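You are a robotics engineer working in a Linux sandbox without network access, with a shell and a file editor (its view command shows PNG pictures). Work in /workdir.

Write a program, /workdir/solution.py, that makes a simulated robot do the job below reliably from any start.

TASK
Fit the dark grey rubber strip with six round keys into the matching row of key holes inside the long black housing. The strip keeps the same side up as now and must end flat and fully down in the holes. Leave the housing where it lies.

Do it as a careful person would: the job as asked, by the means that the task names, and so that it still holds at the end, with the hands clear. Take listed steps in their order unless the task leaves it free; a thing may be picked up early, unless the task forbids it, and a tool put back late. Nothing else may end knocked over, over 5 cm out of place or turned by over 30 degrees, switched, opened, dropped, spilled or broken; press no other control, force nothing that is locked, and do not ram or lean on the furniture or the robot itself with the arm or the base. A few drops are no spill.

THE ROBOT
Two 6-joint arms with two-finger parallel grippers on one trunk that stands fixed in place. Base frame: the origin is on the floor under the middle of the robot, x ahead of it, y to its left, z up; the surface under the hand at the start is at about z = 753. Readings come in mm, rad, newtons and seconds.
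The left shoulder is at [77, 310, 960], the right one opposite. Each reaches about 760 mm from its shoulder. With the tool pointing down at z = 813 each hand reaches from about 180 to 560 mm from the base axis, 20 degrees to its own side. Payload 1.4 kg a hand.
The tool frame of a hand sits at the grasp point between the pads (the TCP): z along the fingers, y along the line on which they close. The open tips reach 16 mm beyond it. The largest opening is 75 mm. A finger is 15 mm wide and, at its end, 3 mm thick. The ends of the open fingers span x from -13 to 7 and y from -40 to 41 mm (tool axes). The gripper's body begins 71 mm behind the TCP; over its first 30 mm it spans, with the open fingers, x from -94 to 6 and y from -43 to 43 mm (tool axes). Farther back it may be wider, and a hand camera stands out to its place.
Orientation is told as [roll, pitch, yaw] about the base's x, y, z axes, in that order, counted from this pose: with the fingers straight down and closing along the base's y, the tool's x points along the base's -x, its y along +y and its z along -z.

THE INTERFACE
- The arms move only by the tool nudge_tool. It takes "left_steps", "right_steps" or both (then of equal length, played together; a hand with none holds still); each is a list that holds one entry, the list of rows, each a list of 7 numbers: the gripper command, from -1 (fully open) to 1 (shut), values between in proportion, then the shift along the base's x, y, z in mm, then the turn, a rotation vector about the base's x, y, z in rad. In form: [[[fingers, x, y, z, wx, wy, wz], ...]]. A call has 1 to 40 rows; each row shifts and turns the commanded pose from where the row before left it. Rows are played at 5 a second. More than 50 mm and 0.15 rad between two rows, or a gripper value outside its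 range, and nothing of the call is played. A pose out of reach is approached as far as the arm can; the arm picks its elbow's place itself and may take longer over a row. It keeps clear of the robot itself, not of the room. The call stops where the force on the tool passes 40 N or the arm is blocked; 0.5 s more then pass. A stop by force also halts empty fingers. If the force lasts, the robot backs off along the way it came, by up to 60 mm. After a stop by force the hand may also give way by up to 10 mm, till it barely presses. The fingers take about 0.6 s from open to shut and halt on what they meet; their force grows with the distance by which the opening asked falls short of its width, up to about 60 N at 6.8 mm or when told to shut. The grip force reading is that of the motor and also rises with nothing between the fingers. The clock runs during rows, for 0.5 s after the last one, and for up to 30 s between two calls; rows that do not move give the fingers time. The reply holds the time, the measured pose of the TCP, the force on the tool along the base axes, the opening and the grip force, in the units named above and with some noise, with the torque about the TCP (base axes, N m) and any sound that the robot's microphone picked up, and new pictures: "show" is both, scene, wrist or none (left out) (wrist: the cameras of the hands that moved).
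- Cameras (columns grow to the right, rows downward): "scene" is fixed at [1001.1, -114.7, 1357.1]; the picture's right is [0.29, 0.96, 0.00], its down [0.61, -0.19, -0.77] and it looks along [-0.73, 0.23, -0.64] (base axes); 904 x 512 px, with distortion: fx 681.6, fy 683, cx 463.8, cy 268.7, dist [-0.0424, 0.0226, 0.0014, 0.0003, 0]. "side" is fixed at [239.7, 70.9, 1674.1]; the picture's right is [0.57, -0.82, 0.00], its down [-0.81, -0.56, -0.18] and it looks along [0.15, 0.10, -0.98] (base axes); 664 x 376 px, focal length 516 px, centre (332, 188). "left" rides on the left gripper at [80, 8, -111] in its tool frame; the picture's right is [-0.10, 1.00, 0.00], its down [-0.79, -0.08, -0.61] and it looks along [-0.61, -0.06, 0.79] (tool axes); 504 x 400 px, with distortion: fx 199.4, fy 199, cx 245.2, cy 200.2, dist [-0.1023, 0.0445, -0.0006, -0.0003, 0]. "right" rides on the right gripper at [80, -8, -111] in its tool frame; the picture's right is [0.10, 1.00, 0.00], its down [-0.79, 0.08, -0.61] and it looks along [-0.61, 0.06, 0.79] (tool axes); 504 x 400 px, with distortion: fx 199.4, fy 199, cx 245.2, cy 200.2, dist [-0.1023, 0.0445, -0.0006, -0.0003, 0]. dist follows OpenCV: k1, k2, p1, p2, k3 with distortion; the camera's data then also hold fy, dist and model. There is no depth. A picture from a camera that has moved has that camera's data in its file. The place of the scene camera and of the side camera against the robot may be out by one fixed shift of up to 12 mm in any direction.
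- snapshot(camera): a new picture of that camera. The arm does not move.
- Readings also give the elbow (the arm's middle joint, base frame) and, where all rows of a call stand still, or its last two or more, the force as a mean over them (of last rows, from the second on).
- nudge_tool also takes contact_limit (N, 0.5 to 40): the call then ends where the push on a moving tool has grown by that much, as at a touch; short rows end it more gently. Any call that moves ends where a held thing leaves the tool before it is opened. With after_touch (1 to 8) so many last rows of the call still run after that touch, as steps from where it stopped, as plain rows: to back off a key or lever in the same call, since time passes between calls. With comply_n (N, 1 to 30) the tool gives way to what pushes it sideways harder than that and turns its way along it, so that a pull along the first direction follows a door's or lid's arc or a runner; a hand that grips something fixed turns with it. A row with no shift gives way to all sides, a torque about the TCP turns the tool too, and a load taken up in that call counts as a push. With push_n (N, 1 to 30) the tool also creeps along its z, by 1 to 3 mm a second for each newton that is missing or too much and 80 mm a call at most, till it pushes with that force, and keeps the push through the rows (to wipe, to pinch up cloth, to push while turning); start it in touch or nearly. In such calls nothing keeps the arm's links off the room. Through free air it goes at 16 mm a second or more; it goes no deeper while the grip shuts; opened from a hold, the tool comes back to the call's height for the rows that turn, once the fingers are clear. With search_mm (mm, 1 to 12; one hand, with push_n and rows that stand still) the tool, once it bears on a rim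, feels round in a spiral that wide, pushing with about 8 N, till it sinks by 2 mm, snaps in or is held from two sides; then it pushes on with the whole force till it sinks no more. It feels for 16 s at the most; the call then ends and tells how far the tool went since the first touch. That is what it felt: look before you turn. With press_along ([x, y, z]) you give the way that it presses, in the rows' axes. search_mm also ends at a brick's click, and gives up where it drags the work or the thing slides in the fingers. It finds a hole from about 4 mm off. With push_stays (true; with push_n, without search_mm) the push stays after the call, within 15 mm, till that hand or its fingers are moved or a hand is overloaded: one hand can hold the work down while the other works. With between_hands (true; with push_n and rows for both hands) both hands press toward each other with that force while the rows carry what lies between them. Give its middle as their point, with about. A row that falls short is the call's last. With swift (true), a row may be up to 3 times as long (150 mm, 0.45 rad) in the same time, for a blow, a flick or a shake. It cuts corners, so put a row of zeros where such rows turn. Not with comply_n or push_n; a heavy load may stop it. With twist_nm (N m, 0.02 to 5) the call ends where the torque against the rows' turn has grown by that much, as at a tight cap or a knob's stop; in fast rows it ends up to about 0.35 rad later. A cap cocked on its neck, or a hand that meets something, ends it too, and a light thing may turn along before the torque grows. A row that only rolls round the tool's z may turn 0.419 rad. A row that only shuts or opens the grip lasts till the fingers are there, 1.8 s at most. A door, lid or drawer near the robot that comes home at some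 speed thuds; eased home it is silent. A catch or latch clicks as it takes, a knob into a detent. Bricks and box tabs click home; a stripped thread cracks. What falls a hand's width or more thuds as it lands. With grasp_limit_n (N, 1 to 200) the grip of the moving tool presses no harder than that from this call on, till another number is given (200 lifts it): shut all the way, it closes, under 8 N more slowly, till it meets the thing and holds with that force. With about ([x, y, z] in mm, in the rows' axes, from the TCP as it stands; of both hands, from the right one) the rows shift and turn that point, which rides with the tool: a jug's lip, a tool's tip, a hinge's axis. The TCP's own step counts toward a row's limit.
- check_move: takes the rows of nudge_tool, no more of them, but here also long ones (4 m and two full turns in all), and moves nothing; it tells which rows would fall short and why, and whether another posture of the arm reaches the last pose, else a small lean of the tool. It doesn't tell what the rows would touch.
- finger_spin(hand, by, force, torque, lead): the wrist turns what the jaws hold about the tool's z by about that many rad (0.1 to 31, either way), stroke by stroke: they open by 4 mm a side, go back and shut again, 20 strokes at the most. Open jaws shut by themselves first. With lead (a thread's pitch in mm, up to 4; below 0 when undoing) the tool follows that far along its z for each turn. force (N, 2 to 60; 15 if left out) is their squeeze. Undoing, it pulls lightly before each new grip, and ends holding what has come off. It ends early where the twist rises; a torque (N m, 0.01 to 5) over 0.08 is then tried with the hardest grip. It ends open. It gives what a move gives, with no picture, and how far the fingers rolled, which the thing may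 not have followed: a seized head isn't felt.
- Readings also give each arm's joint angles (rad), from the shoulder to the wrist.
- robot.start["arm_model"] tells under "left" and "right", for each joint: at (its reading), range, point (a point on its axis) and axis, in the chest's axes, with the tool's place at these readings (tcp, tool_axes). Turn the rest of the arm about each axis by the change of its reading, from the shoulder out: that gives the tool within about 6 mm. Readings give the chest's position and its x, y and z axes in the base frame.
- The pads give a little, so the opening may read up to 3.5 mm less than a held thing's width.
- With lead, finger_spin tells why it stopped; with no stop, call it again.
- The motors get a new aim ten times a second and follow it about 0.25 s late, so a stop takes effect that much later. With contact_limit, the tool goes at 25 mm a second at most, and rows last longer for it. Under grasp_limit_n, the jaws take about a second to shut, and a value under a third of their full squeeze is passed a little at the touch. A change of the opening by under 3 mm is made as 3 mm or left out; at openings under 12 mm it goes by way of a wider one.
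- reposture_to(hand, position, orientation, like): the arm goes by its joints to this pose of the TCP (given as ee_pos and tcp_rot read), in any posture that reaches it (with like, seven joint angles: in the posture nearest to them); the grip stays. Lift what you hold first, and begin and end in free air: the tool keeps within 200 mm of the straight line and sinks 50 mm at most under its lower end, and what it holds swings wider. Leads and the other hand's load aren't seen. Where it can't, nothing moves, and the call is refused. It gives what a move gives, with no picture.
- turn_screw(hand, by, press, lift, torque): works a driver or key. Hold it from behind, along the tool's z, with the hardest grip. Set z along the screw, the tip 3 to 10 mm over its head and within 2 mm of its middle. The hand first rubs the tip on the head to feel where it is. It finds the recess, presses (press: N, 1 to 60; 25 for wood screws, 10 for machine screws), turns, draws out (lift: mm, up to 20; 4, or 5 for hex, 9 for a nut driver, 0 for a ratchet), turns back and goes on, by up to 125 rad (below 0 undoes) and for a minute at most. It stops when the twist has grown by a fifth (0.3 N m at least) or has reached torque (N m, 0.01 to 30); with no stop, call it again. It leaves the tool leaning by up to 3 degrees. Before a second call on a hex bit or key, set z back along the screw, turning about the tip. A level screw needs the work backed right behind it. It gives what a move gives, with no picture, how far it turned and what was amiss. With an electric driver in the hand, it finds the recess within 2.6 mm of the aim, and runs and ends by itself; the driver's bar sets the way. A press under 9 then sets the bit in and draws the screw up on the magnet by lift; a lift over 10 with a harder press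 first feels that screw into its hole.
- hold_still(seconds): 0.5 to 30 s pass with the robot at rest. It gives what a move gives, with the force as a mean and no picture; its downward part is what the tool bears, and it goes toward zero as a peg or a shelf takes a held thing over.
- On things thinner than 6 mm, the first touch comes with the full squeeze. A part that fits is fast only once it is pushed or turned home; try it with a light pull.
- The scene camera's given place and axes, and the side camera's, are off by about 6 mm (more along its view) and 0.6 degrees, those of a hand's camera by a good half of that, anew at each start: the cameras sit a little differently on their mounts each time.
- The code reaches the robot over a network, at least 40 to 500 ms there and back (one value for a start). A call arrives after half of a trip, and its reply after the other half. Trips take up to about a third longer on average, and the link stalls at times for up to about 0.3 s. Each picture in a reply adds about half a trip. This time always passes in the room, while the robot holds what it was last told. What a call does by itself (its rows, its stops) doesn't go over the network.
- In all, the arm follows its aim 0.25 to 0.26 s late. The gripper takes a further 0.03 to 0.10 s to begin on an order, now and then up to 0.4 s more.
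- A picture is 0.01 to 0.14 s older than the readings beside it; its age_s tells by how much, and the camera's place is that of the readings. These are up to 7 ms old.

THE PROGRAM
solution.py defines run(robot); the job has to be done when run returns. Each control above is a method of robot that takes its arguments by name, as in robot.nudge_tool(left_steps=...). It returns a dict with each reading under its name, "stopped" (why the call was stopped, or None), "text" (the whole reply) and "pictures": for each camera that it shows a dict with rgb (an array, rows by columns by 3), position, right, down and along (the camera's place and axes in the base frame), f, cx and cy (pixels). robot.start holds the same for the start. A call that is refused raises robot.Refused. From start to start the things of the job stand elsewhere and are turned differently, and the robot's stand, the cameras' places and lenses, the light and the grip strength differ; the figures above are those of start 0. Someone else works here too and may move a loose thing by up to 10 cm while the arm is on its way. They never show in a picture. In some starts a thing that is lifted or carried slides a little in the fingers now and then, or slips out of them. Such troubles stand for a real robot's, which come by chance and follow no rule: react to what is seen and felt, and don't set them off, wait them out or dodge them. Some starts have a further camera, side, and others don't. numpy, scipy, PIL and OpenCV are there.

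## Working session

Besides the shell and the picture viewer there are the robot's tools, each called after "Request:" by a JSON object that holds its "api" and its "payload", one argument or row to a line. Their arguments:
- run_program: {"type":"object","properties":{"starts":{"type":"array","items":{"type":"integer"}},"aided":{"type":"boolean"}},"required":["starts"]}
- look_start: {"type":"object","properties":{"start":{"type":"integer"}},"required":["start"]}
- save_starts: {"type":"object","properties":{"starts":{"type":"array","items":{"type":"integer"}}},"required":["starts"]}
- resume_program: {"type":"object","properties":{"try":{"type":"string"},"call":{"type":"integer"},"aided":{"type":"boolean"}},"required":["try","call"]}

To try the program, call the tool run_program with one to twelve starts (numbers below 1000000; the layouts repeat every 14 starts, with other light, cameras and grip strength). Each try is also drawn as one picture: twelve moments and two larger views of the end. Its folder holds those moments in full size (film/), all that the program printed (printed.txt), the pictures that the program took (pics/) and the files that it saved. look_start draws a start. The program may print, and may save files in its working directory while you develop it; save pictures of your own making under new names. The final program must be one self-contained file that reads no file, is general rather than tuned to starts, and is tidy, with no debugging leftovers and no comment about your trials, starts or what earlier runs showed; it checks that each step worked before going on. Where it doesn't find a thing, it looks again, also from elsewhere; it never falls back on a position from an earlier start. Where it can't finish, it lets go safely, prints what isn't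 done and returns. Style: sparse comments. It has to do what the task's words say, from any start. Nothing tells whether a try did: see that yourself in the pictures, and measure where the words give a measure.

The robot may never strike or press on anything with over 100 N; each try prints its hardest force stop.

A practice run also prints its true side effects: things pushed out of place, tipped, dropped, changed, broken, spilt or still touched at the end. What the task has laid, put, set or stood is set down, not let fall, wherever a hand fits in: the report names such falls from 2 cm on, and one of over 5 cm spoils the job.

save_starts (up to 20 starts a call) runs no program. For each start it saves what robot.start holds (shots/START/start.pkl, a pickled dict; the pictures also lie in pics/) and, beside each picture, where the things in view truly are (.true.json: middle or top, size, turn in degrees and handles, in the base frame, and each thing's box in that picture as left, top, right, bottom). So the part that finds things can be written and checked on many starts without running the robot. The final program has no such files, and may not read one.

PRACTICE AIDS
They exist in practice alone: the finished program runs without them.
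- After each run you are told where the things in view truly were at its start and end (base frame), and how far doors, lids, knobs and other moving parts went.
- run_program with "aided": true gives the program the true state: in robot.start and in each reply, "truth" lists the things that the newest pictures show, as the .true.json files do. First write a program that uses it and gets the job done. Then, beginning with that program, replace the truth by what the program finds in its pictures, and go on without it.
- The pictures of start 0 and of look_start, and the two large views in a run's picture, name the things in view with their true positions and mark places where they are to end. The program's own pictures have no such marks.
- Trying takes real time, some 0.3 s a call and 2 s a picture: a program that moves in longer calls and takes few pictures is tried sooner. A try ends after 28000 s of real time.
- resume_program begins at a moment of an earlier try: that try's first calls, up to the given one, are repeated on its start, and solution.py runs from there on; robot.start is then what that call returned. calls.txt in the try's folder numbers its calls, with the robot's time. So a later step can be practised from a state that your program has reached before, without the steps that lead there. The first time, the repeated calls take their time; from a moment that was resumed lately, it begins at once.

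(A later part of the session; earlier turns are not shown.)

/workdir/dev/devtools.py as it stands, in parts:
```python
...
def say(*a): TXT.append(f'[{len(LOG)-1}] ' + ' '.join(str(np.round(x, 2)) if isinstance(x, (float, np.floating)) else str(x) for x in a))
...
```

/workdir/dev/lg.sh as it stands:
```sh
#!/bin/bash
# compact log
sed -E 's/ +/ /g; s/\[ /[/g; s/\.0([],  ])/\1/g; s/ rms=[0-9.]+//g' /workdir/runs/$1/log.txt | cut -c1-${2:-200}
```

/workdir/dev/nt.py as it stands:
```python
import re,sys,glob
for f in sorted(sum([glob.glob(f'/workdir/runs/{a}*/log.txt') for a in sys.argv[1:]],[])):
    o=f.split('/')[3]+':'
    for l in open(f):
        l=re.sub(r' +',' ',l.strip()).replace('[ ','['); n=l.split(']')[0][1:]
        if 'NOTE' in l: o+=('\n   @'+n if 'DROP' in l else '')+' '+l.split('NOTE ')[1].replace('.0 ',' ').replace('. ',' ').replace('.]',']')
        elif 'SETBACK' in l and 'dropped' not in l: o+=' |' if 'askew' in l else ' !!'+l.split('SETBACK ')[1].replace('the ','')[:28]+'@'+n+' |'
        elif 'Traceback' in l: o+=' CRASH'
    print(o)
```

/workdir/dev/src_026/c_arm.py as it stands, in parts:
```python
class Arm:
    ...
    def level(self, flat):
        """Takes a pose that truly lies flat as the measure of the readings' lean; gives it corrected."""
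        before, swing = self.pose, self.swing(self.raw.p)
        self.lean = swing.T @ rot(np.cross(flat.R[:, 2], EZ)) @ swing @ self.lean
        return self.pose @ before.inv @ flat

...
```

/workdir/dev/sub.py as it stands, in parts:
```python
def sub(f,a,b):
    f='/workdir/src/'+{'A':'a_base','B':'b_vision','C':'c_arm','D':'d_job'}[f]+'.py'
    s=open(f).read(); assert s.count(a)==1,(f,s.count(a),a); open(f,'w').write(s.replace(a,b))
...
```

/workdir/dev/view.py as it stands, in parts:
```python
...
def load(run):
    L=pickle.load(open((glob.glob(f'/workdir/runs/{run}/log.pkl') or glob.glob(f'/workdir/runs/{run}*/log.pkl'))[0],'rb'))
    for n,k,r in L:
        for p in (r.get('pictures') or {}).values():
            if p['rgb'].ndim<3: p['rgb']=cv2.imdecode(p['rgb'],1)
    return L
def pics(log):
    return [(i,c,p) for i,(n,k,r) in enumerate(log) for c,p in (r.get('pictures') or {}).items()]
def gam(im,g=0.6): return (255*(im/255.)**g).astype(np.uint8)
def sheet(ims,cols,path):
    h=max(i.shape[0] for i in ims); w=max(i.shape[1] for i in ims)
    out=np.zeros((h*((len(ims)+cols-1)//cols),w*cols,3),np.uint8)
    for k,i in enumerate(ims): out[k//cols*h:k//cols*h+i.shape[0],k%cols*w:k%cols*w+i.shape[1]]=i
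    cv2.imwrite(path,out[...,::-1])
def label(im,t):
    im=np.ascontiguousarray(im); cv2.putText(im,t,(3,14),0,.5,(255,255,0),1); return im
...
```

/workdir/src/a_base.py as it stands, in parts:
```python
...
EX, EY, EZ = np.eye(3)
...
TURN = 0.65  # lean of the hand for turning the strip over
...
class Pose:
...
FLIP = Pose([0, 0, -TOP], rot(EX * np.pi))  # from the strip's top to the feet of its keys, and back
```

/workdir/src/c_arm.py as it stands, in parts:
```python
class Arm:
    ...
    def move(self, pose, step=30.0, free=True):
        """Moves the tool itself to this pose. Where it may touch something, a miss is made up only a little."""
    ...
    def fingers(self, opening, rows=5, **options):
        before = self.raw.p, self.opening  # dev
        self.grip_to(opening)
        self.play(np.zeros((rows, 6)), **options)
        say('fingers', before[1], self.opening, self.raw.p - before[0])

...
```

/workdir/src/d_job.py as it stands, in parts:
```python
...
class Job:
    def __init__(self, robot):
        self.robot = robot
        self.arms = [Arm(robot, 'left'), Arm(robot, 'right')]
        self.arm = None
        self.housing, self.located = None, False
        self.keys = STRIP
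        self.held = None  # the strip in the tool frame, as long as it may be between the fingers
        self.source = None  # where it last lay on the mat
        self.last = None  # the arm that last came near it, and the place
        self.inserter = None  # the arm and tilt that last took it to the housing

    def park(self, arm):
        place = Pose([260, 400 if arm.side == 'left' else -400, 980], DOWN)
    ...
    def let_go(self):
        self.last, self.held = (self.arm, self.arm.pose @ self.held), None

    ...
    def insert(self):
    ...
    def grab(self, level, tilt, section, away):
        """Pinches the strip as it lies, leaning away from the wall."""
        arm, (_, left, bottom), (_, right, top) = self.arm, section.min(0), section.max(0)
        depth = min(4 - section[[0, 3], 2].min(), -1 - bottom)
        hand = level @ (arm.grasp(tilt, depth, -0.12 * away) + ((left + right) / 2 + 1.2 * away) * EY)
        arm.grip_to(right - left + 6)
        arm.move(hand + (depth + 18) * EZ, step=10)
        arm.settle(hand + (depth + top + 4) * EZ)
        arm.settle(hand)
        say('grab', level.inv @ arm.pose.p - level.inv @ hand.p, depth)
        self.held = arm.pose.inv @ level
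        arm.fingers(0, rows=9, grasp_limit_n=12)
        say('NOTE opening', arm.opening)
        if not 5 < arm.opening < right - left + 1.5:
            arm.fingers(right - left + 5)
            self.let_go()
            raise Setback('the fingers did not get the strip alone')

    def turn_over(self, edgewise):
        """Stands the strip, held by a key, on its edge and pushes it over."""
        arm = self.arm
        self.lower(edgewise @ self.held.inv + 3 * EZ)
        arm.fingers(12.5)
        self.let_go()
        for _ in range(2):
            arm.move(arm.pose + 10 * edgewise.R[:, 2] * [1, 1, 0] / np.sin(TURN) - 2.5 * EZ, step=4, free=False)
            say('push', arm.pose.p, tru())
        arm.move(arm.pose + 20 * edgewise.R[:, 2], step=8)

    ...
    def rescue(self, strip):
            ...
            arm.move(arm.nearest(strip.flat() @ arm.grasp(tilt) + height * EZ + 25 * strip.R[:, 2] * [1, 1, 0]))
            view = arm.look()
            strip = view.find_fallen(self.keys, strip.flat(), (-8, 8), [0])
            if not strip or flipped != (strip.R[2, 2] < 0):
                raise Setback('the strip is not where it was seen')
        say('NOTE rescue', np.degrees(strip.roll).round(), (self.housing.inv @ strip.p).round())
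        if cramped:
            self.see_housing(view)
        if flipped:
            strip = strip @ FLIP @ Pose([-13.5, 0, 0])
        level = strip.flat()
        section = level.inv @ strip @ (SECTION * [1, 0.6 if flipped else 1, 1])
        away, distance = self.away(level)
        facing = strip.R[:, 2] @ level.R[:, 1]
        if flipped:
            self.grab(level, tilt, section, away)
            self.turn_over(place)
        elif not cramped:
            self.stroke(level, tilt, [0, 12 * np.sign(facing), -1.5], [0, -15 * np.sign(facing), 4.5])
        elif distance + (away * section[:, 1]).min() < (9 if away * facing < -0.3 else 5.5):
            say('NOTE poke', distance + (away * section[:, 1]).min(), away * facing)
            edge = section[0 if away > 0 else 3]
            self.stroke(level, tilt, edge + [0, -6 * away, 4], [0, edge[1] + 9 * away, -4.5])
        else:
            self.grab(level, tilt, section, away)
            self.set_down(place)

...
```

```bash
cd /workdir; dev/lg.sh 033_start63 170 | awk -F'[][]' '$2>=60 && $2<=104' | head -70
```

```text
[60] mv [1.07 -0.2 0.74] bend 1.33 [-3.6 -8.57 12.95 -10.91 -0.33 -3.7 ] [0.11 0.44 0.09 0.6 0. 0. ]
[61] mv [1.87 0.1 11.92] bend 1.33 [-3.6 -8.57 12.95 -10.91 -0.33 -3.7 ] [0.11 4.94 3.88 -3.9 -1.34 0. ]
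[62] mv [2.07 -0.6 11.72] bend 1.34 [-3.6 -8.57 12.95 -10.91 -0.33 -3.7 ] [0.11 7. 6.55 -7. -3.44 0. ]
[62] grab [2.01 -0.79 11.72] 7.65
[63] fingers 20.7 2.3 [2.2 5.6 -2.8]
[63] NOTE opening 2.3
[64] fingers 2.3 19.4 [-2.1 -3.9 -6.2]
[65] NOTE -> [17 28 4] t50 y6
[65] SETBACK the fingers did not get the strip alone
[66] mv [0.9 0.4 2.16] bend 1.19 [-3.6 -7.44 14.1 -11.33 -0.33 -3.7 ] [0. 0. 0. 0. 0. 0.]
[67] mv [0.92 -0.59 -0.18] bend 1.58 [-3.5 -8.08 14.92 -11.36 -1.96 -3.15] [0. 0. 0. 0. 0. 0.]
[68] final None T [437, -59, 759] -174 58 [750, 768] H [419, -89] 0.0
[69] mv [0.1 0.2 -0.24] bend 1.51 [-3.5 -7.15 13.05 -9.1 -1.96 -3.15] [0. 0. 0. 0. 0. 0.]
[70] mv [-1.58 0.12 0.45] bend 1.17 [-3.73 -5.98 11.62 -9.67 -1.96 -3.6 ] [0. 0. 0. 0. 0. 0.]
[72] mv [0.55 -1.34 0.25] bend 1.45 [-2.91 -4.32 9.17 -7.38 -2.66 -2.75] [0. 0. 0. 0. 0. 0.]
[73] survey [(np.float32(5.1), -56), None] T [437, -59, 759] -174 58 [750, 768] H [419, -89] 0.0
[74] mv [-1.4 -1. -1.34] bend 1.43 [-2.91 -5.76 9.72 -9.89 -2.66 -2.75] [0. 0. 0. 0. 0. 0.]
[75] mv [-1.17 2.15 -2.44] bend 1.79 [-3.65 -7.08 7.04 -9.96 -0.95 -4.2 ] [0. 0. 0. 0. 0. 0.]
[78] mv [-0.43 -0.86 3.03] bend 1.24 [-3. -4.1 6.11 -11.36 -0.13 -4.08] [0. 0. 0. 0. 0. 0.]
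[80] mv [1.32 1.08 2.91] bend 1.32 [-2.88 -2.14 6.73 -10.9 -0.13 -4.08] [0. 0. 0. 0. 0. 0.]
[81] NOTE rescue -57 [17. 34. -0.]
[82] mv [1.41 -0.97 1.58] bend 1.31 [-1.74 -0.91 6.81 -10.65 0.18 -1.48] [0. 0. 0. 0. 0. 0.]
[83] mv [0.51 0.83 0.84] bend 1.32 [-1.74 -0.91 6.81 -10.65 0.18 -1.48] [-0.5 0.67 -0.17 0.89 0. 0.73]
[84] mv [1.11 -0.77 1.03] bend 1.33 [-1.74 -0.91 6.81 -10.65 0.18 -1.48] [0.1 0.89 0.73 -0.03 0. 0.73]
[84] grab [1.02 -0.88 1.03] 7.65
[85] fingers 21.3 7.2 [-0.1 0.7 -0.1]
[85] NOTE opening 7.2
[86] mv [0.4 0.4 -1.58] bend 1.28 [-1.74 -2.17 6.82 -9.11 0.18 -1.48] [0. 0. 0. 0. 0. 0.]
[87] mv [0.58 0.95 1.02] bend 1.26 [-1.38 -1.59 7.43 -8.63 2.16 -0.33] [0. 0. 0. 0. 0. 0.]
[88] mv [-0.72 0.25 -0.28] bend 1.32 [-1.38 0.64 2.84 -4.42 1.14 -0.33] [0. 0. 0. 0. 0. 0.]
[95] touch [-0.9 -2.2 -1.4 -0.2 -0.2 -0.5 -0.2]
[96] fingers 5.9 32.7 [0.4 -3. 0.7]
[97] mv [0.1 1. 0.56] bend 1.15 [-1.38 -2.06 8.09 -8.92 1.14 -0.33] [0. 0. 0. 0. 0. 0.]
[98] NOTE -> [3 35 93] t86 y3
[98] SETBACK the strip lies askew
[99] mv [0.14 -0.23 0.49] bend 1.58 [-1.94 -2.83 10.18 -11.66 -1.29 -2.49] [0. 0. 0. 0. 0. 0.]
[100] final None T [420, -104, 813] -176 78 [804, 821] H [419, -90] 1.0
[101] mv [1.4 0.8 1.06] bend 1.52 [-1.94 -1.95 10.24 -9.75 -1.29 -2.49] [0. 0. 0. 0. 0. 0.]
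[102] mv [-0.12 0.46 -1.75] bend 1.16 [-1.62 -1.43 6.8 -5.39 0.99 -0.03] [0. 0. 0. 0. 0. 0.]
[104] mv [1.31 0.45 1.15] bend 1.48 [-1.77 -2.56 10.35 -7.75 -0.36 -1.67] [0. 0. 0. 0. 0. 0.]
```

```bash
cd /workdir; cat dev/L.py dev/view.py dev/sub.py; ls runs/033_start63/pics | tail -50 | tr '\n' ' '
```

```text
import glob
for _f in ('a_base','b_vision'): exec(open(f'/workdir/src/{_f}.py').read())
from view import *
from cam import shot
np.set_printoptions(precision=2,suppress=True,linewidth=220)
def eul(R): return np.degrees(Rotation.from_matrix(R).as_euler('xyz'))
import pickle,sys,cv2,numpy as np,glob
def load(run):
    L=pickle.load(open((glob.glob(f'/workdir/runs/{run}/log.pkl') or glob.glob(f'/workdir/runs/{run}*/log.pkl'))[0],'rb'))
    for n,k,r in L:
        for p in (r.get('pictures') or {}).values():
            if p['rgb'].ndim<3: p['rgb']=cv2.imdecode(p['rgb'],1)
    return L
def pics(log):
    return [(i,c,p) for i,(n,k,r) in enumerate(log) for c,p in (r.get('pictures') or {}).items()]
def gam(im,g=0.6): return (255*(im/255.)**g).astype(np.uint8)
def sheet(ims,cols,path):
    h=max(i.shape[0] for i in ims); w=max(i.shape[1] for i in ims)
    out=np.zeros((h*((len(ims)+cols-1)//cols),w*cols,3),np.uint8)
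    for k,i in enumerate(ims): out[k//cols*h:k//cols*h+i.shape[0],k%cols*w:k%cols*w+i.shape[1]]=i
    cv2.imwrite(path,out[...,::-1])
def label(im,t):
    im=np.ascontiguousarray(im); cv2.putText(im,t,(3,14),0,.5,(255,255,0),1); return im
def scat(x,y,t,c=None,w=260,h=200,xr=None,yr=None):
    im=np.full((h,w,3),255,np.uint8); xr=xr or np.abs(x).max()*1.05; yr=yr or np.abs(y).max()*1.05
    cv2.line(im,(w//2,0),(w//2,h),(200,200,200)); cv2.line(im,(0,h//2),(w,h//2),(200,200,200)); cv2.rectangle(im,(0,0),(w-1,h-1),(0,0,0))
    for i in range(len(x)): cv2.circle(im,(int(w/2+x[i]/xr*w/2),int(h/2-y[i]/yr*h/2)),2,(255,0,0) if c is not None and c[i] else (0,0,255),-1)
    cv2.putText(im,f'{t} x{xr:.3g} y{yr:.3g}',(3,12),0,.38,(0,0,0),1); return im
def sub(f,a,b):
    f='/workdir/src/'+{'A':'a_base','B':'b_vision','C':'c_arm','D':'d_job'}[f]+'.py'
    s=open(f).read(); assert s.count(a)==1,(f,s.count(a),a); open(f,'w').write(s.replace(a,b))
def cut(f,a,b,new):
    f='/workdir/src/'+{'A':'a_base','B':'b_vision','C':'c_arm','D':'d_job'}[f]+'.py'
    s=open(f).read(); assert s.count(a)==1,(f,s.count(a),a); i=s.index(a); j=s.index(b,i+1) if b else len(s); open(f,'w').write(s[:i]+new+s[j:])
231_right.json 231_right.png 234_right.json 234_right.png 236_right.json 236_right.png 237_side.json 237_side.png 238_scene.json 238_scene.png 240_side.json 240_side.png 241_scene.json 241_scene.png 243_left.json 243_left.png 246_right.json 246_right.png 248_right.json 248_right.png 252_left.json 252_left.png 254_left.json 254_left.png 257_right.json 257_right.png 259_right.json 259_right.png 262_right.json 262_right.png 263_side.json 263_side.png 264_scene.json 264_scene.png 266_side.json 266_side.png 267_scene.json 267_scene.png 269_left.json 269_left.png 272_right.json 272_right.png 274_right.json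 274_right.png 278_left.json 278_left.png 280_left.json 280_left.png 283_right.json 283_right.png 
```

```bash
cd /workdir/dev; cat > /tmp/v.py <<'E'
import sys; sys.path.insert(0,'/workdir/dev')
from view import *
L=load(sys.argv[1]); want=[int(a) for a in sys.argv[2:]]
ims=[label(gam(p['rgb'])[:, :],f'{i} {c}') for i,c,p in pics(L) if i in want]
sheet(ims,min(3,len(ims)),'/tmp/v.png')
E
cp /tmp/v.py v.py; python v.py 033_start63 81 98 100; cd ..; python - <<'E'
import sys; sys.path.insert(0,'/workdir/dev')
from view import *
L=load('033_start63')
for i in range(84,100):
    r=L[i][2]; t=[t for t in (r.get('truth') or []) if 'strip' in t['name']]
    print(i, r.get('right_ee_pos'), r.get('right_opening'), t and (t[0]['centre'],t[0]['tilt'],t[0]['yaw']))
E
```

```text
84 [438.9, -60.2, 771.1] 21.3 ([437.0, -59.0, 759.0], 58, -174.0)
85 [438.8, -59.5, 771.0] 7.2 ([439.0, -58.0, 761.0], 80, -168.0)
86 [439.2, -59.1, 811.1] 6.1 ([439.0, -58.0, 800.0], 85, -171.0)
87 [422.0, -39.2, 813.7] 6.1 ([422.0, -39.0, 802.0], 85, -176.0)
88 [420.7, -39.9, 777.4] 6.1 ([421.0, -40.0, 766.0], 85, -176.0)
89 [420.5, -40.0, 776.5] 6.1 ([421.0, -40.0, 765.0], 85, -176.0)
90 [420.3, -40.1, 774.3] 6.1 ([420.0, -40.0, 763.0], 85, -176.0)
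91 [420.7, -39.8, 772.9] 6.1 ([421.0, -40.0, 762.0], 85, -177.0)
92 [420.7, -39.7, 772.7] 5.9 ([421.0, -39.0, 762.0], 85, -177.0)
93 [420.8, -39.7, 772.5] 5.9 ([421.0, -39.0, 762.0], 85, -177.0)
94 [420.8, -39.5, 772.0] 5.9 ([421.0, -40.0, 761.0], 85, -176.0)
95 [421.0, -39.6, 771.8] 5.9 ([421.0, -40.0, 761.0], 85, -176.0)
96 [421.4, -42.6, 772.5] 32.7 ([422.0, -56.0, 763.0], 86, -176.0)
97 [421.5, -41.6, 858.7] 32.9 ([421.0, -55.0, 848.0], 86, -176.0)
98 [421.5, -41.6, 858.6] 32.9 ([421.0, -55.0, 848.0], 86, -176.0)
99 [420.6, -93.3, 823.1] 32.9 ([420.0, -105.0, 812.0], 78, -176.0)
```

View /tmp/v.png

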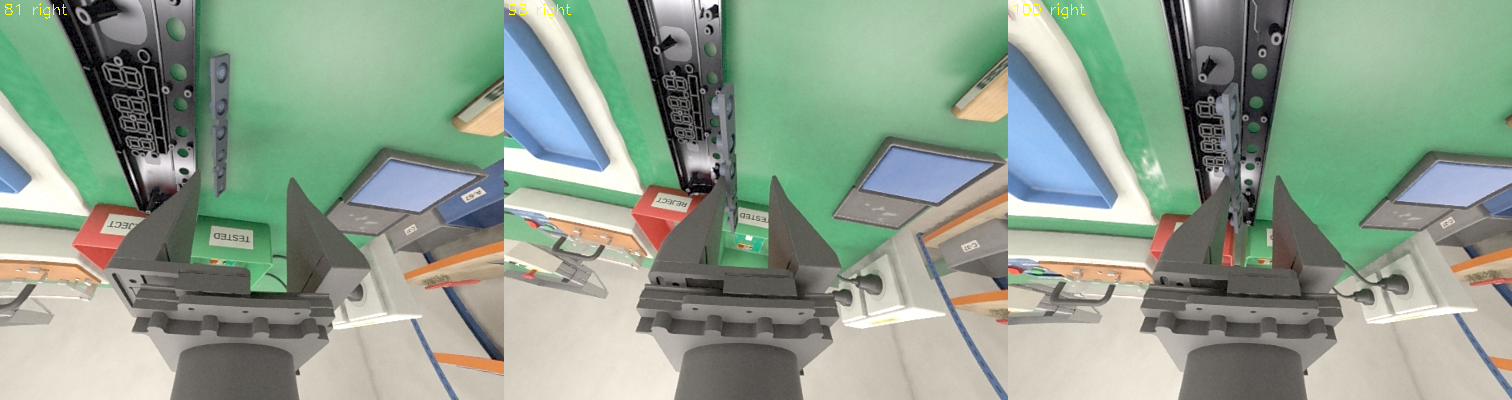

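```bash
cd /workdir; for s in 64 67 69 71; do dev/lg.sh 033_start$s 170 | grep -E "grab|NOTE (rescue|open)|touch|fingers" | tail -12; echo; done | cut -c1-110; dev/lg.sh 033_start64 170 | grep -E "stroke|poke" | head -12
```

```text
[454] NOTE rescue 180 [-3. 36. -11.]
[462] grab [-0.58 -0.89 0.41] 4.0
[463] fingers 14.7 12.2 [0.3 -0.3 -0.5]
[463] NOTE opening 12.2
[464] fingers 12.2 15.1 [-0.2 0.9 -0.2]
[465] SETBACK the fingers did not get the strip alone
[481] NOTE rescue -180 [-3. 33. -11.]
[486] grab [-1.09 0.49 -0.62] 4.0
[487] fingers 15.1 11.5 [0.5 0.5 1.6]
[487] NOTE opening 11.5
[488] fingers 11.5 14.7 [-0.2 0. -0.3]
[489] SETBACK the fingers did not get the strip alone

[106] NOTE rescue -180 [-18. 33. -10.]
[110] grab [-2.4 -0.18 -0.67] 4.0
[111] fingers 14.8 12 [0.1 -0.5 0.3]
[111] NOTE opening 12.0
[112] fingers 12 15.2 [0.2 0.3 0. ]
[113] SETBACK the fingers did not get the strip alone
[129] NOTE rescue 180 [-19. 35. -9.]
[139] grab [1.87 0.25 1.32] 4.0
[140] fingers 15 7.8 [-0.5 -0.3 0.3]
[140] NOTE opening 7.8
[157] touch [-0.9 -2. -1.7 -2.8 -2. -1.5 -0.2 -0.5 -0.7 -1.5 -0.1 -0.2 -0.2 -0.1]
[158] fingers 7.6 12.8 [0.5 0.5 -0.9]

[29] touch [-2.5 -1.2 -1.7 -1.7 -1.9 -2.3 -1.9 -2.1 -0.2 -0.1 -0.2 -0.2]
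[31] fingers 33.3 15.1 [0.2 -0.6 0.1]
[33] fingers 15.1 21.1 [-1.6 -1.4 -0.1]
[41] fingers 21.1 15.3 [-0.2 0. -0.4]
[47] fingers 21.3 21.3 [-0.1 0. -0.5]
[49] fingers 21.3 0 [0.6 -0.7 0.6]
[65] NOTE rescue -180 [24. -107. -9.]
[70] grab [-0.8 0.02 -0.82] 4.0
[71] fingers 15 7.7 [1.2 -1.3 0. ]
[71] NOTE opening 7.7
[83] touch [-2.1 -0.8 -0.3 -1.1 -0.9 -0.1 -0.3 -0.2 -0.4]
[84] fingers 7.5 12.6 [0.3 0.3 -1.2]

[87] touch [-2.6 -1.5 -2. -1.7 -1.3 -3.2 -2.2 -0.1 -0.2 0.1 -0.1]
[89] fingers 32.5 15.1 [1.7 2.7 0.2]
[91] fingers 15.1 21.2 [-0.8 -1.8 -0.1]
[95] fingers 21.2 15.1 [0.7 1.3 0.2]
[101] fingers 21.2 21.2 [-0.1 -0.1 -0.2]
[103] fingers 21.2 0 [0. -1.3 0.5]
[119] NOTE rescue 180 [9. -81. -9.]
[128] grab [-0.89 0.05 0.67] 4.0
[129] fingers 15.1 7.8 [0.9 -0.3 1.5]
[129] NOTE opening 7.8
[145] touch [-3.9 -1.5 -0.9 -0.4 -1. -0.5 -2.2 -1.4 -0.7 -0.2 -0.1 -0.1 0.1]
[146] fingers 7.5 12.8 [0.8 0.8 -2.1]

[295] NOTE poke 2.27 0.84
[300] stroke [0.03 2.07 -3.17] [2.09 3.21 -0.94]
[301] stroke [0.02 5.82 -3.62] [1.01 6.59 -4.62]
[302] stroke [0.01 9.57 -4.06] [-0.75 8.9 -6.32]
[303] stroke [0. 13.32 -4.5 ] [-0.92 12.95 -6.81]
[320] NOTE poke 2.27 0.84
[325] stroke [0.02 2.07 -3.17] [-1.35 1.29 5.23]
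[326] stroke [0.01 5.82 -3.62] [-1.41 1.74 5.45]
[327] stroke [0.01 9.57 -4.06] [-1.67 2.13 5.27]
[328] stroke [0. 13.32 -4.5 ] [-1.55 3.54 5.69]
[345] NOTE poke 2.64 0.84
[354] stroke [0.03 2.07 -3.17] [1.84 3.7 -2.2 ]
```

```bash
cd /workdir; cat dev/toy.py | head -80
```

```text
import mujoco, numpy as np
from scipy.spatial.transform import Rotation as Rt
ROW=[-56.45,-33.6,-11.45,11.45,33.6,56.45]
def model(mu,muf,extra=''):
    keys=''.join(f'<geom type="cylinder" size=".00445 .00285" pos="{x/1e3} 0 -.00615"/>' for x in ROW)
    return mujoco.MjModel.from_xml_string(f'''<mujoco><option timestep=".001" cone="elliptic" impratio="10" integrator="implicitfast"><flag multiccd="enable"/></option>
<default><geom friction="{mu} .005 .0001" solref=".004 1" solimp=".95 .99 .001" density="1150"/></default>
<worldbody><geom type="plane" size="1 1 1"/>{extra}
<body name="s"><freejoint/><geom type="box" size=".0655 .008 .00165" pos="0 0 -.00165"/>{keys}</body>
<body name="h" gravcomp="1"><inertial pos="0 0 0" mass=".05" diaginertia="1e-4 1e-4 1e-4"/><joint name="x" type="slide" axis="1 0 0" armature="1"/><joint name="y" type="slide" axis="0 1 0" armature="1"/><joint name="z" type="slide" axis="0 0 1" armature="1"/>
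<joint name="r" axis="1 0 0" armature=".05"/><joint name="t" axis="0 1 0" armature=".05"/>
<body gravcomp="1"><joint name="a" type="slide" axis="0 1 0" armature=".2"/><geom type="box" size=".0075 .0015 .02" pos=".0075 .0015 .02" priority="1" friction="{muf} .02 .001" condim="4" contype="2" conaffinity="1"/></body>
<body gravcomp="1"><joint name="b" type="slide" axis="0 -1 0" armature=".2"/><geom type="box" size=".0075 .0015 .02" pos=".0075 -.0015 .02" priority="1" friction="{muf} .02 .001" condim="4" contype="2" conaffinity="1"/></body></body></worldbody>
<equality><joint joint1="a" joint2="b"/></equality>
<actuator><position joint="x" kp="1500" kv="80"/><position joint="y" kp="1500" kv="80"/><position joint="z" kp="1500" kv="80"/><position joint="r" kp="60" kv="3"/><position joint="t" kp="60" kv="3"/>
<position joint="a" kp="16000" kv="120" forcerange="-24 24"/></actuator></mujoco>''')
def roll(d):
    R=Rt.from_quat(d.qpos[[4,5,6,3]]).as_matrix(); return np.degrees(np.arctan2(R[1,2],R[2,2]))
def start(m,r,z,hand):
    d=mujoco.MjData(m); d.qpos[:3]=[0,0,z/1e3]; d.qpos[3:7]=Rt.from_rotvec([-np.radians(r),0,0]).as_quat()[[3,0,1,2]]
    d.ctrl[:]=ctl(hand); d.qpos[7:13]=d.ctrl; d.qpos[13]=d.ctrl[5]; mujoco.mj_step(m,d,200); return d
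def ctl(h): return np.array([h[0]/1e3,h[1]/1e3,h[2]/1e3,-np.radians(h[3]),-np.radians(h[4]),h[5]/2e3])
def go(m,d,h,T=.3,rest=100):
    a,b=d.ctrl.copy(),ctl(h); n=int(T*100)
    for k in range(n): d.ctrl[:]=a+(b-a)*(k+1)/n; mujoco.mj_step(m,d,10)
    mujoco.mj_step(m,d,rest)
def cls(r): r=abs(r); return 'U' if r<15 else 'S' if r<100 else '.'
```

```bash
cd /workdir/dev; python - <<'E'
from sub import *
sub('D',"""        arm.fingers(12.5)
        self.let_go()
        for _ in range(2):
            arm.move(arm.pose + 10 * edgewise.R[:, 2] * [1, 1, 0] / np.sin(TURN) - 2.5 * EZ, step=4, free=False)
""","""        arm.fingers(arm.opening + 5)
        self.let_go()
        for _ in range(2):
            arm.move(arm.pose + (edgewise.R[:, 2] * [10, 10, 0] / np.sin(TURN) - 2.5 * EZ), step=4, free=False)
""")
sub('D',"""        if not 5 < arm.opening < right - left + 1.5:
""","""        if not 5 < arm.opening < right - left + 3.5:
""")
sub('D',"""        if flipped:
            strip = strip @ FLIP @ Pose([-13.5, 0, 0])
""","""        # A finger that came between two keys would stick there.
        strip = (strip @ FLIP if flipped else strip) @ Pose([-13.5, 0, 0])
""")
sub('D',"""        elif distance + (away * section[:, 1]).min() < (9 if away * facing < -0.3 else 5.5):
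            say('NOTE poke', distance + (away * section[:, 1]).min(), away * facing)
""","""        elif not poked and distance + (away * section[:, 1]).min() < (9 if away * facing < -0.3 else 5.5):
            say('NOTE poke', distance + (away * section[:, 1]).min(), away * facing)
            self.poked = True
""")
sub('D',"""        facing = strip.R[:, 2] @ level.R[:, 1]
""","""        facing = strip.R[:, 2] @ level.R[:, 1]
        poked, self.poked = self.poked, False
""")
sub('D',"""        self.inserter = None  # the arm and tilt that last took it to the housing
""","""        self.inserter = None  # the arm and tilt that last took it to the housing
        self.poked = False
""")
E
cd ..; dev/mk.sh src/d_job.py dev/x9.py
```

```text
(no output)
```

Request:
{"api": "run_program", "payload": {
  "starts": [67,69,71,64,60,63],
  "aided": true
}}

```text
start 67: the program ran to its end; ended at 701 s after 381 calls; force stops 1, the hardest at 40 N; side effects: none; picture: runs/034_start67/film.png
truly, at the start (base frame, mm): silicone key strip middle [343.0, 102.0, 757.0], turned 25.0 degrees; key holes top [420.0, 12.0, 755.0], turned 0.0 degrees; inspection stamp middle [350.0, 235.0, 792.0], turned 0.0 degrees; ink pad middle [485.0, 242.0, 761.0], turned -90.0 degrees; lot card middle [316.0, -200.0, 761.0], turned -90.0 degrees; panel housing middle [420.0, -9.0, 768.0], turned 0.0 degrees; key strip tray middle [440.0, -200.0, 771.0], turned -92.0 degrees; tester mains plug middle [645.0, 288.0, 819.0], turned 0.0 degrees; circuit board middle [364.0, -357.0, 793.0], turned -135.0 degrees; green tested bin middle [650.0, 70.0, 783.0], turned -91.0 degrees; circuit board middle [379.0, -349.0, 766.0], turned -105.0 degrees; circuit board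 middle [411.0, -346.0, 765.0], turned -149.0 degrees; circuit board middle [366.0, -376.0, 783.0], turned -93.0 degrees; circuit board middle [651.0, 70.0, 762.0], turned -3.0 degrees; circuit board middle [423.0, -354.0, 784.0], turned -115.0 degrees; circuit board middle [446.0, -351.0, 772.0], turned 94.0 degrees
truly, at the end (base frame, mm): silicone key strip middle [416.0, 36.0, 760.0], turned -1.0 degrees; key holes top [416.0, 36.0, 755.0], turned 0.0 degrees; circuit board middle [364.0, -357.0, 793.0], turned -135.0 degrees; circuit board middle [366.0, -376.0, 783.0], turned -93.0 degrees; circuit board middle [393.0, -399.0, 774.0], turned -126.0 degrees; circuit board middle [379.0, -349.0, 766.0], turned -105.0 degrees; circuit board middle [402.0, -423.0, 776.0], turned -39.0 degrees; circuit board middle [423.0, -354.0, 784.0], turned -115.0 degrees; circuit board middle [428.0, -419.0, 774.0], turned -139.0 degrees; circuit board middle [411.0, -346.0, 765.0], turned -149.0 degrees; inspection stamp middle [350.0, 235.0, 792.0], turned 0.0 degrees; circuit board middle [451.0, -425.0, 776.0], turned -115.0 degrees; circuit board middle [446.0, -351.0, 772.0], turned 94.0 degrees; circuit board middle [478.0, -426.0, 777.0], turned -142.0 degrees; lot card middle [316.0, -200.0, 761.0], turned -90.0 degrees; circuit board middle [499.0, -346.0, 771.0], turned -84.0 degrees

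start 69: the program ran to its end; ended at 927 s after 422 calls; force stops 0; side effects: none; picture: runs/034_start69/film.png
truly, at the start (base frame, mm): silicone key strip middle [329.0, 129.0, 757.0], turned 134.0 degrees; key holes top [405.0, -16.0, 755.0], turned -177.0 degrees; inspection stamp middle [350.0, 235.0, 792.0], turned 0.0 degrees; panel housing middle [404.0, 5.0, 768.0], turned -177.0 degrees; lot card middle [316.0, -200.0, 761.0], turned -90.0 degrees; ink pad middle [485.0, 242.0, 761.0], turned -90.0 degrees; key strip tray middle [440.0, -200.0, 771.0], turned -92.0 degrees; circuit board middle [364.0, -357.0, 793.0], turned -135.0 degrees; tester mains plug middle [645.0, 288.0, 819.0], turned 0.0 degrees; circuit board middle [380.0, -349.0, 766.0], turned -105.0 degrees; circuit board middle [411.0, -346.0, 765.0], turned -149.0 degrees; circuit board middle [366.0, -376.0, 783.0], turned -93.0 degrees; circuit board middle [423.0, -354.0, 784.0], turned -115.0 degrees; circuit board middle [446.0, -351.0, 772.0], turned 94.0 degrees; circuit board middle [393.0, -399.0, 774.0], turned -126.0 degrees; green tested bin middle [650.0, 70.0, 783.0], turned -91.0 degrees
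truly, at the end (base frame, mm): silicone key strip middle [391.0, -4.0, 763.0], turned -177.0 degrees; key holes top [392.0, -5.0, 755.0], turned -177.0 degrees; circuit board middle [364.0, -357.0, 793.0], turned -135.0 degrees; circuit board middle [366.0, -376.0, 783.0], turned -93.0 degrees; circuit board middle [393.0, -399.0, 774.0], turned -126.0 degrees; circuit board middle [380.0, -349.0, 766.0], turned -105.0 degrees; circuit board middle [402.0, -423.0, 776.0], turned -39.0 degrees; circuit board middle [423.0, -354.0, 784.0], turned -115.0 degrees; circuit board middle [428.0, -419.0, 774.0], turned -139.0 degrees; circuit board middle [411.0, -346.0, 765.0], turned -149.0 degrees; inspection stamp middle [350.0, 235.0, 792.0], turned 0.0 degrees; circuit board middle [451.0, -425.0, 776.0], turned -115.0 degrees; circuit board middle [446.0, -351.0, 772.0], turned 94.0 degrees; circuit board middle [478.0, -426.0, 777.0], turned -142.0 degrees; lot card middle [316.0, -200.0, 761.0], turned -90.0 degrees; circuit board middle [499.0, -346.0, 771.0], turned -84.0 degrees

start 71: the program ran to its end; ended at 842 s after 448 calls; force stops 0; side effects: none; picture: runs/034_start71/film.png
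truly, at the start (base frame, mm): silicone key strip middle [423.0, 28.0, 757.0], turned 18.0 degrees; key holes top [435.0, -105.0, 755.0], turned 167.0 degrees; inspection stamp middle [400.0, 185.0, 792.0], turned 0.0 degrees; lot card middle [366.0, -250.0, 761.0], turned -90.0 degrees; key strip tray middle [490.0, -250.0, 771.0], turned -92.0 degrees; panel housing middle [440.0, -84.0, 768.0], turned 167.0 degrees; circuit board middle [414.0, -407.0, 793.0], turned -135.0 degrees; ink pad middle [535.0, 192.0, 761.0], turned -90.0 degrees; circuit board middle [416.0, -426.0, 783.0], turned -93.0 degrees; circuit board middle [429.0, -399.0, 766.0], turned -105.0 degrees; circuit board middle [461.0, -396.0, 765.0], turned -149.0 degrees; circuit board middle [473.0, -404.0, 784.0], turned -115.0 degrees; circuit board middle [496.0, -401.0, 772.0], turned 94.0 degrees; circuit board middle [443.0, -449.0, 774.0], turned -126.0 degrees; circuit board middle [549.0, -396.0, 771.0], turned -84.0 degrees; circuit board middle [478.0, -469.0, 774.0], turned -139.0 degrees
truly, at the end (base frame, mm): silicone key strip middle [446.0, -65.0, 772.0], turned -16.0 degrees; key holes top [429.0, -108.0, 755.0], turned 164.0 degrees; circuit board middle [414.0, -407.0, 793.0], turned -135.0 degrees; circuit board middle [416.0, -426.0, 783.0], turned -93.0 degrees; circuit board middle [429.0, -399.0, 766.0], turned -105.0 degrees; circuit board middle [443.0, -449.0, 774.0], turned -126.0 degrees; circuit board middle [461.0, -396.0, 765.0], turned -149.0 degrees; circuit board middle [473.0, -404.0, 784.0], turned -115.0 degrees; lot card middle [366.0, -250.0, 761.0], turned -90.0 degrees; circuit board middle [478.0, -469.0, 774.0], turned -139.0 degrees;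 circuit board middle [496.0, -401.0, 772.0], turned 94.0 degrees; circuit board middle [501.0, -475.0, 776.0], turned -115.0 degrees; inspection stamp middle [400.0, 185.0, 792.0], turned 0.0 degrees; circuit board middle [528.0, -476.0, 777.0], turned -142.0 degrees; key strip tray middle [490.0, -250.0, 771.0], turned -92.0 degrees; circuit board middle [549.0, -396.0, 771.0], turned -84.0 degrees
truly, parts that move: tester lid turns from 0 (shut) to 100 (open) degrees: -0 at the start, -0 to -0 on the way, -0 at the end

start 64: the program ran to its end; ended at 783 s after 397 calls; force stops 0; side effects: panel was pushed out of place; picture: runs/034_start64/film.png
truly, at the start (base frame, mm): silicone key strip middle [471.0, 68.0, 757.0], turned 28.0 degrees; key holes top [433.0, -50.0, 755.0], turned 9.0 degrees; inspection stamp middle [400.0, 185.0, 792.0], turned 0.0 degrees; lot card middle [366.0, -250.0, 761.0], turned -90.0 degrees; panel housing middle [436.0, -71.0, 768.0], turned 9.0 degrees; key strip tray middle [490.0, -250.0, 771.0], turned -92.0 degrees; ink pad middle [535.0, 192.0, 761.0], turned -90.0 degrees; circuit board middle [414.0, -407.0, 793.0], turned -135.0 degrees; circuit board middle [461.0, -396.0, 765.0], turned -149.0 degrees; circuit board middle [429.0, -399.0, 766.0], turned -105.0 degrees; circuit board middle [473.0, -404.0, 784.0], turned -115.0 degrees; circuit board middle [416.0, -426.0, 783.0], turned -93.0 degrees; circuit board middle [496.0, -401.0, 772.0], turned 94.0 degrees; circuit board middle [443.0, -449.0, 774.0], turned -126.0 degrees; circuit board middle [549.0, -396.0, 771.0], turned -84.0 degrees; tester mains plug middle [695.0, 238.0, 819.0], turned 0.0 degrees
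truly, at the end (base frame, mm): silicone key strip middle [428.0, 59.0, 757.0], turned 9.0 degrees; key holes top [424.0, 33.0, 755.0], turned 9.0 degrees; circuit board middle [414.0, -407.0, 793.0], turned -135.0 degrees; circuit board middle [416.0, -426.0, 783.0], turned -93.0 degrees; circuit board middle [429.0, -399.0, 766.0], turned -105.0 degrees; circuit board middle [443.0, -449.0, 774.0], turned -126.0 degrees; circuit board middle [461.0, -396.0, 765.0], turned -149.0 degrees; circuit board middle [473.0, -404.0, 784.0], turned -115.0 degrees; lot card middle [366.0, -250.0, 761.0], turned -90.0 degrees; circuit board middle [478.0, -469.0, 774.0], turned -139.0 degrees; circuit board middle [496.0, -401.0, 772.0], turned 94.0 degrees; inspection stamp middle [400.0, 185.0, 792.0], turned 0.0 degrees; circuit board middle [501.0, -475.0, 776.0], turned -115.0 degrees; circuit board middle [528.0, -476.0, 777.0], turned -142.0 degrees; key strip tray middle [490.0, -250.0, 771.0], turned -92.0 degrees; circuit board middle [549.0, -396.0, 771.0], turned -84.0 degrees

start 60: the program ran to its end; ended at 507 s after 284 calls; force stops 0; side effects: none; picture: runs/034_start60/film.png
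truly, at the start (base frame, mm): silicone key strip middle [462.0, 70.0, 757.0], turned 150.0 degrees; key holes top [414.0, -43.0, 755.0], turned -14.0 degrees; inspection stamp middle [350.0, 185.0, 792.0], turned 0.0 degrees; ink pad middle [485.0, 192.0, 761.0], turned -90.0 degrees; panel housing middle [409.0, -63.0, 768.0], turned -14.0 degrees; lot card middle [316.0, -250.0, 761.0], turned -90.0 degrees; key strip tray middle [440.0, -250.0, 771.0], turned -92.0 degrees; tester mains plug middle [645.0, 238.0, 819.0], turned 0.0 degrees; circuit board middle [364.0, -407.0, 793.0], turned -135.0 degrees; green tested bin middle [650.0, 20.0, 783.0], turned -91.0 degrees; circuit board middle [411.0, -396.0, 765.0], turned -149.0 degrees; circuit board middle [379.0, -399.0, 766.0], turned -105.0 degrees; circuit board middle [423.0, -404.0, 784.0], turned -115.0 degrees; circuit board middle [366.0, -426.0, 783.0], turned -93.0 degrees; circuit board middle [446.0, -401.0, 772.0], turned 94.0 degrees; circuit board middle [651.0, 20.0, 762.0], turned -3.0 degrees
truly, at the end (base frame, mm): silicone key strip middle [411.0, -44.0, 760.0], turned 165.0 degrees; key holes top [412.0, -43.0, 755.0], turned -15.0 degrees; circuit board middle [364.0, -407.0, 793.0], turned -135.0 degrees; circuit board middle [366.0, -426.0, 783.0], turned -93.0 degrees; circuit board middle [379.0, -399.0, 766.0], turned -105.0 degrees; circuit board middle [393.0, -449.0, 774.0], turned -126.0 degrees; circuit board middle [423.0, -404.0, 784.0], turned -115.0 degrees; circuit board middle [411.0, -396.0, 765.0], turned -149.0 degrees; circuit board middle [402.0, -473.0, 776.0], turned -39.0 degrees; lot card middle [316.0, -250.0, 761.0], turned -90.0 degrees; circuit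 board middle [428.0, -469.0, 774.0], turned -139.0 degrees; circuit board middle [446.0, -401.0, 772.0], turned 94.0 degrees; inspection stamp middle [350.0, 185.0, 792.0], turned 0.0 degrees; circuit board middle [451.0, -475.0, 776.0], turned -115.0 degrees; circuit board middle [478.0, -476.0, 777.0], turned -142.0 degrees; key strip tray middle [440.0, -250.0, 771.0], turned -92.0 degrees
truly, parts that move: tester lid turns from 0 (shut) to 100 (open) degrees: -0 at the start, -0 to -0 on the way, -0 at the end

start 63: the program ran to its end; ended at 514 s after 336 calls; force stops 0; side effects: none; picture: runs/034_start63/film.png
truly, at the start (base frame, mm): silicone key strip middle [477.0, -11.0, 757.0], turned -142.0 degrees; key holes top [420.0, -88.0, 755.0], turned 0.0 degrees; inspection stamp middle [350.0, 135.0, 792.0], turned 0.0 degrees; lot card middle [316.0, -300.0, 761.0], turned -90.0 degrees; ink pad middle [485.0, 142.0, 761.0], turned -90.0 degrees; key strip tray middle [440.0, -300.0, 771.0], turned -92.0 degrees; panel housing middle [420.0, -109.0, 768.0], turned 0.0 degrees; circuit board middle [364.0, -457.0, 793.0], turned -135.0 degrees; circuit board middle [411.0, -446.0, 765.0], turned -149.0 degrees; circuit board middle [379.0, -449.0, 766.0], turned -105.0 degrees; circuit board middle [423.0, -454.0, 784.0], turned -115.0 degrees; circuit board middle [366.0, -476.0, 783.0], turned -93.0 degrees; circuit board middle [446.0, -451.0, 772.0], turned 94.0 degrees; circuit board middle [393.0, -499.0, 774.0], turned -126.0 degrees; circuit board middle [499.0, -446.0, 771.0], turned -84.0 degrees; tester mains plug middle [645.0, 188.0, 819.0], turned 0.0 degrees
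truly, at the end (base frame, mm): silicone key strip middle [431.0, -14.0, 757.0], turned -177.0 degrees; key holes top [420.0, -88.0, 755.0], turned 0.0 degrees; circuit board middle [364.0, -457.0, 793.0], turned -135.0 degrees; circuit board middle [366.0, -476.0, 783.0], turned -93.0 degrees; circuit board middle [379.0, -449.0, 766.0], turned -105.0 degrees; circuit board middle [423.0, -454.0, 784.0], turned -115.0 degrees; circuit board middle [411.0, -446.0, 765.0], turned -149.0 degrees; circuit board middle [393.0, -499.0, 774.0], turned -126.0 degrees; lot card middle [316.0, -300.0, 761.0], turned -90.0 degrees; circuit board middle [402.0, -523.0, 776.0], turned -39.0 degrees; circuit board middle [446.0, -451.0, 772.0], turned 94.0 degrees; circuit board middle [428.0, -519.0, 774.0], turned -139.0 degrees; circuit board middle [451.0, -525.0, 776.0], turned -115.0 degrees; key strip tray middle [440.0, -300.0, 771.0], turned -92.0 degrees; circuit board middle [478.0, -526.0, 777.0], turned -142.0 degrees; circuit board middle [499.0, -446.0, 771.0], turned -84.0 degrees
truly, parts that move: tester lid turns from 0 (shut) to 100 (open) degrees: -0 at the start, -0 to -0 on the way, -0 at the end; spring test pins slides from 0 (shut) to 2 (open) mm: -0 at the start, -0 to -0 on the way, -0 at the end
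```

```bash
cd /workdir; python dev/nt.py 034 | fold -w 220
```

```text
034_start60:
   @42 DROP 0.94 [8 32 2] t0 y-5 -> [-14 111 2] t0 y-14 !!strip is not where it was se@61 |
   @112 DROP 0.68 [-9 60 2] t0 y-9
   @173 DROP 1.21 [-1 -3 11] t0 y-1 rescue 0 [-2 -4 8] opening 15.1 -> [16 53 4] t58 y0 !!right arm was stopped@199 | rescue -57 [14 59 -0] -> [16 48 2] t0 y0 | SEATED
034_start63: !!right arm was stopped@44 | rescue 180 [20 49 -10] opening 7.6 -> [11 73 2] t180 y0 | rescue 180 [13 73 -10] opening 12.0 -> [15 74 2] t180 y-1 | rescue 180 [17 74 -11] opening 8.0 -> [13 75 2] t180 y0 | re
scue 180 [15 74 -10] opening 7.6 -> [12 75 2] t180 y1 | rescue 180 [15 74 -10] opening 8.0 -> [11 74 2] t180 y-1 | rescue -180 [13 74 -10] opening 7.8 -> [12 76 2] t180 y0 | rescue 180 [13 76 -10] opening 7.4 -> [11 74 2
] t180 y3 |
034_start64:
   @109 DROP 0.56 [-1 32 2] t0 y0 rescue 0 [-1 33 0] opening 15.1 -> [13 52 2] t0 y-1 |
   @216 DROP 0.69 [7 26 2] t0 y0 rescue 0 [8 25 -0] opening 17.4 -> [7 24 2] t0 y0 | !!housing is not where it was @255 | rescue -0 [6 26 0] poke 3.37 0.0 -> [7 24 2] t0 y0 | rescue 0 [7 25 -0] opening 17.4 -> [8 25 2] t
0 y0 | !!housing is not where it was @326 | rescue 0 [6 26 0] poke 4.3 -0.0 -> [8 25 2] t0 y0 | rescue -0 [7 26 0] opening 17.4 -> [8 25 2] t0 y0 | !!housing is not where it was @395 |
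034_start67:
   @41 DROP 0.55 [-54 63 2] t0 y18
   @105 DROP 1.2 [-3 -4 11] t0 y0 rescue -0 [-4 -6 8] opening 15.2 -> [11 53 2] t0 y0 |
   @187 DROP 1.17 [0 -3 9] t32 y0 rescue -29 [0 -1 6] poke 6.64 -0.48 -> [0 -3 9] t32 y0 | rescue -29 [-0 -2 6] opening 4.6 -> [0 -1 8] t28 y0 !!fingers did not get strip al@236 | !!housing is not where it was @240 | res
cue 0 [-5 -22 13] opening 15.2 -> [10 52 2] t0 y0 | !!strip does not lie right in @319 | SEATED
034_start69:
   @54 DROP 0.66 [34 -94 4] t58 y-28 rescue -57 [31 -98 -1] -> [36 -90 2] t0 y-26 |
   @137 DROP 0.95 [13 -30 15] t22 y-7 rescue 29 [13 -28 14] opening 15.3 -> [-13 -90 2] t0 y-1 |
   @233 DROP 1.14 [0 -3 10] t35 y0 rescue 29 [-0 -1 7] poke 6.76 -0.48 -> [0 -3 10] t35 y0 | rescue 29 [-0 -1 8] opening 2.6 -> [-1 0 8] t39 y0 !!fingers did not get strip al@281 | rescue 29 [1 2 7] poke 5.3 -0.48 -> [-1
 -1 10] t8 y0 | rescue 29 [1 3 7] opening 20.5 -> [0 0 8] t32 y0 !!fingers did not get strip al@332 | !!housing is not where it was @335 | rescue 29 [1 0 7] poke 6.71 -0.48 -> [0 -3 9] t32 y0 | rescue 29 [1 1 7] opening 
4.4 -> [0 -2 9] t31 y-1 !!fingers did not get strip al@393 | rescue 29 [1 2 7] poke 5.46 -0.48 -> [0 -1 10] t9 y0 |
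034_start71:
   @53 DROP 1.13 [-1 -4 10] t40 y0 rescue 29 [1 -3 5] poke 7.56 -0.48 -> [0 -3 9] t31 y0 | rescue 29 [1 -1 6] opening 9.0 -> [-12 -102 4] t58 y-1 | rescue 57 [-11 -97 0] -> [-12 -107 2] t0 y-1 |
   @191 DROP 1.03 [-1 -7 11] t0 y0 rescue 0 [-0 -6 8] opening 15.1 -> [-12 -97 2] t0 y0 |
   @274 DROP 0.79 [-4 -48 17] t21 y-1 rescue 29 [-4 -46 14] poke -0.27 0.48 -> [-4 -47 17] t27 y0 | rescue 29 [-4 -45 15] opening 15.1 -> [-4 -46 17] t130 y0 !!right arm was stopped@322 | -> [-4 -46 17] t130 y0 !!strip i
s not where it was se@338 | -> [-4 -46 17] t130 y0 !!strip is not where it was se@353 | -> [-4 -46 17] t130 y0 !!strip is not where it was se@369 | !!strip was not found@399 | !!strip was not found@423 | !!strip was not 
found@447 |
```

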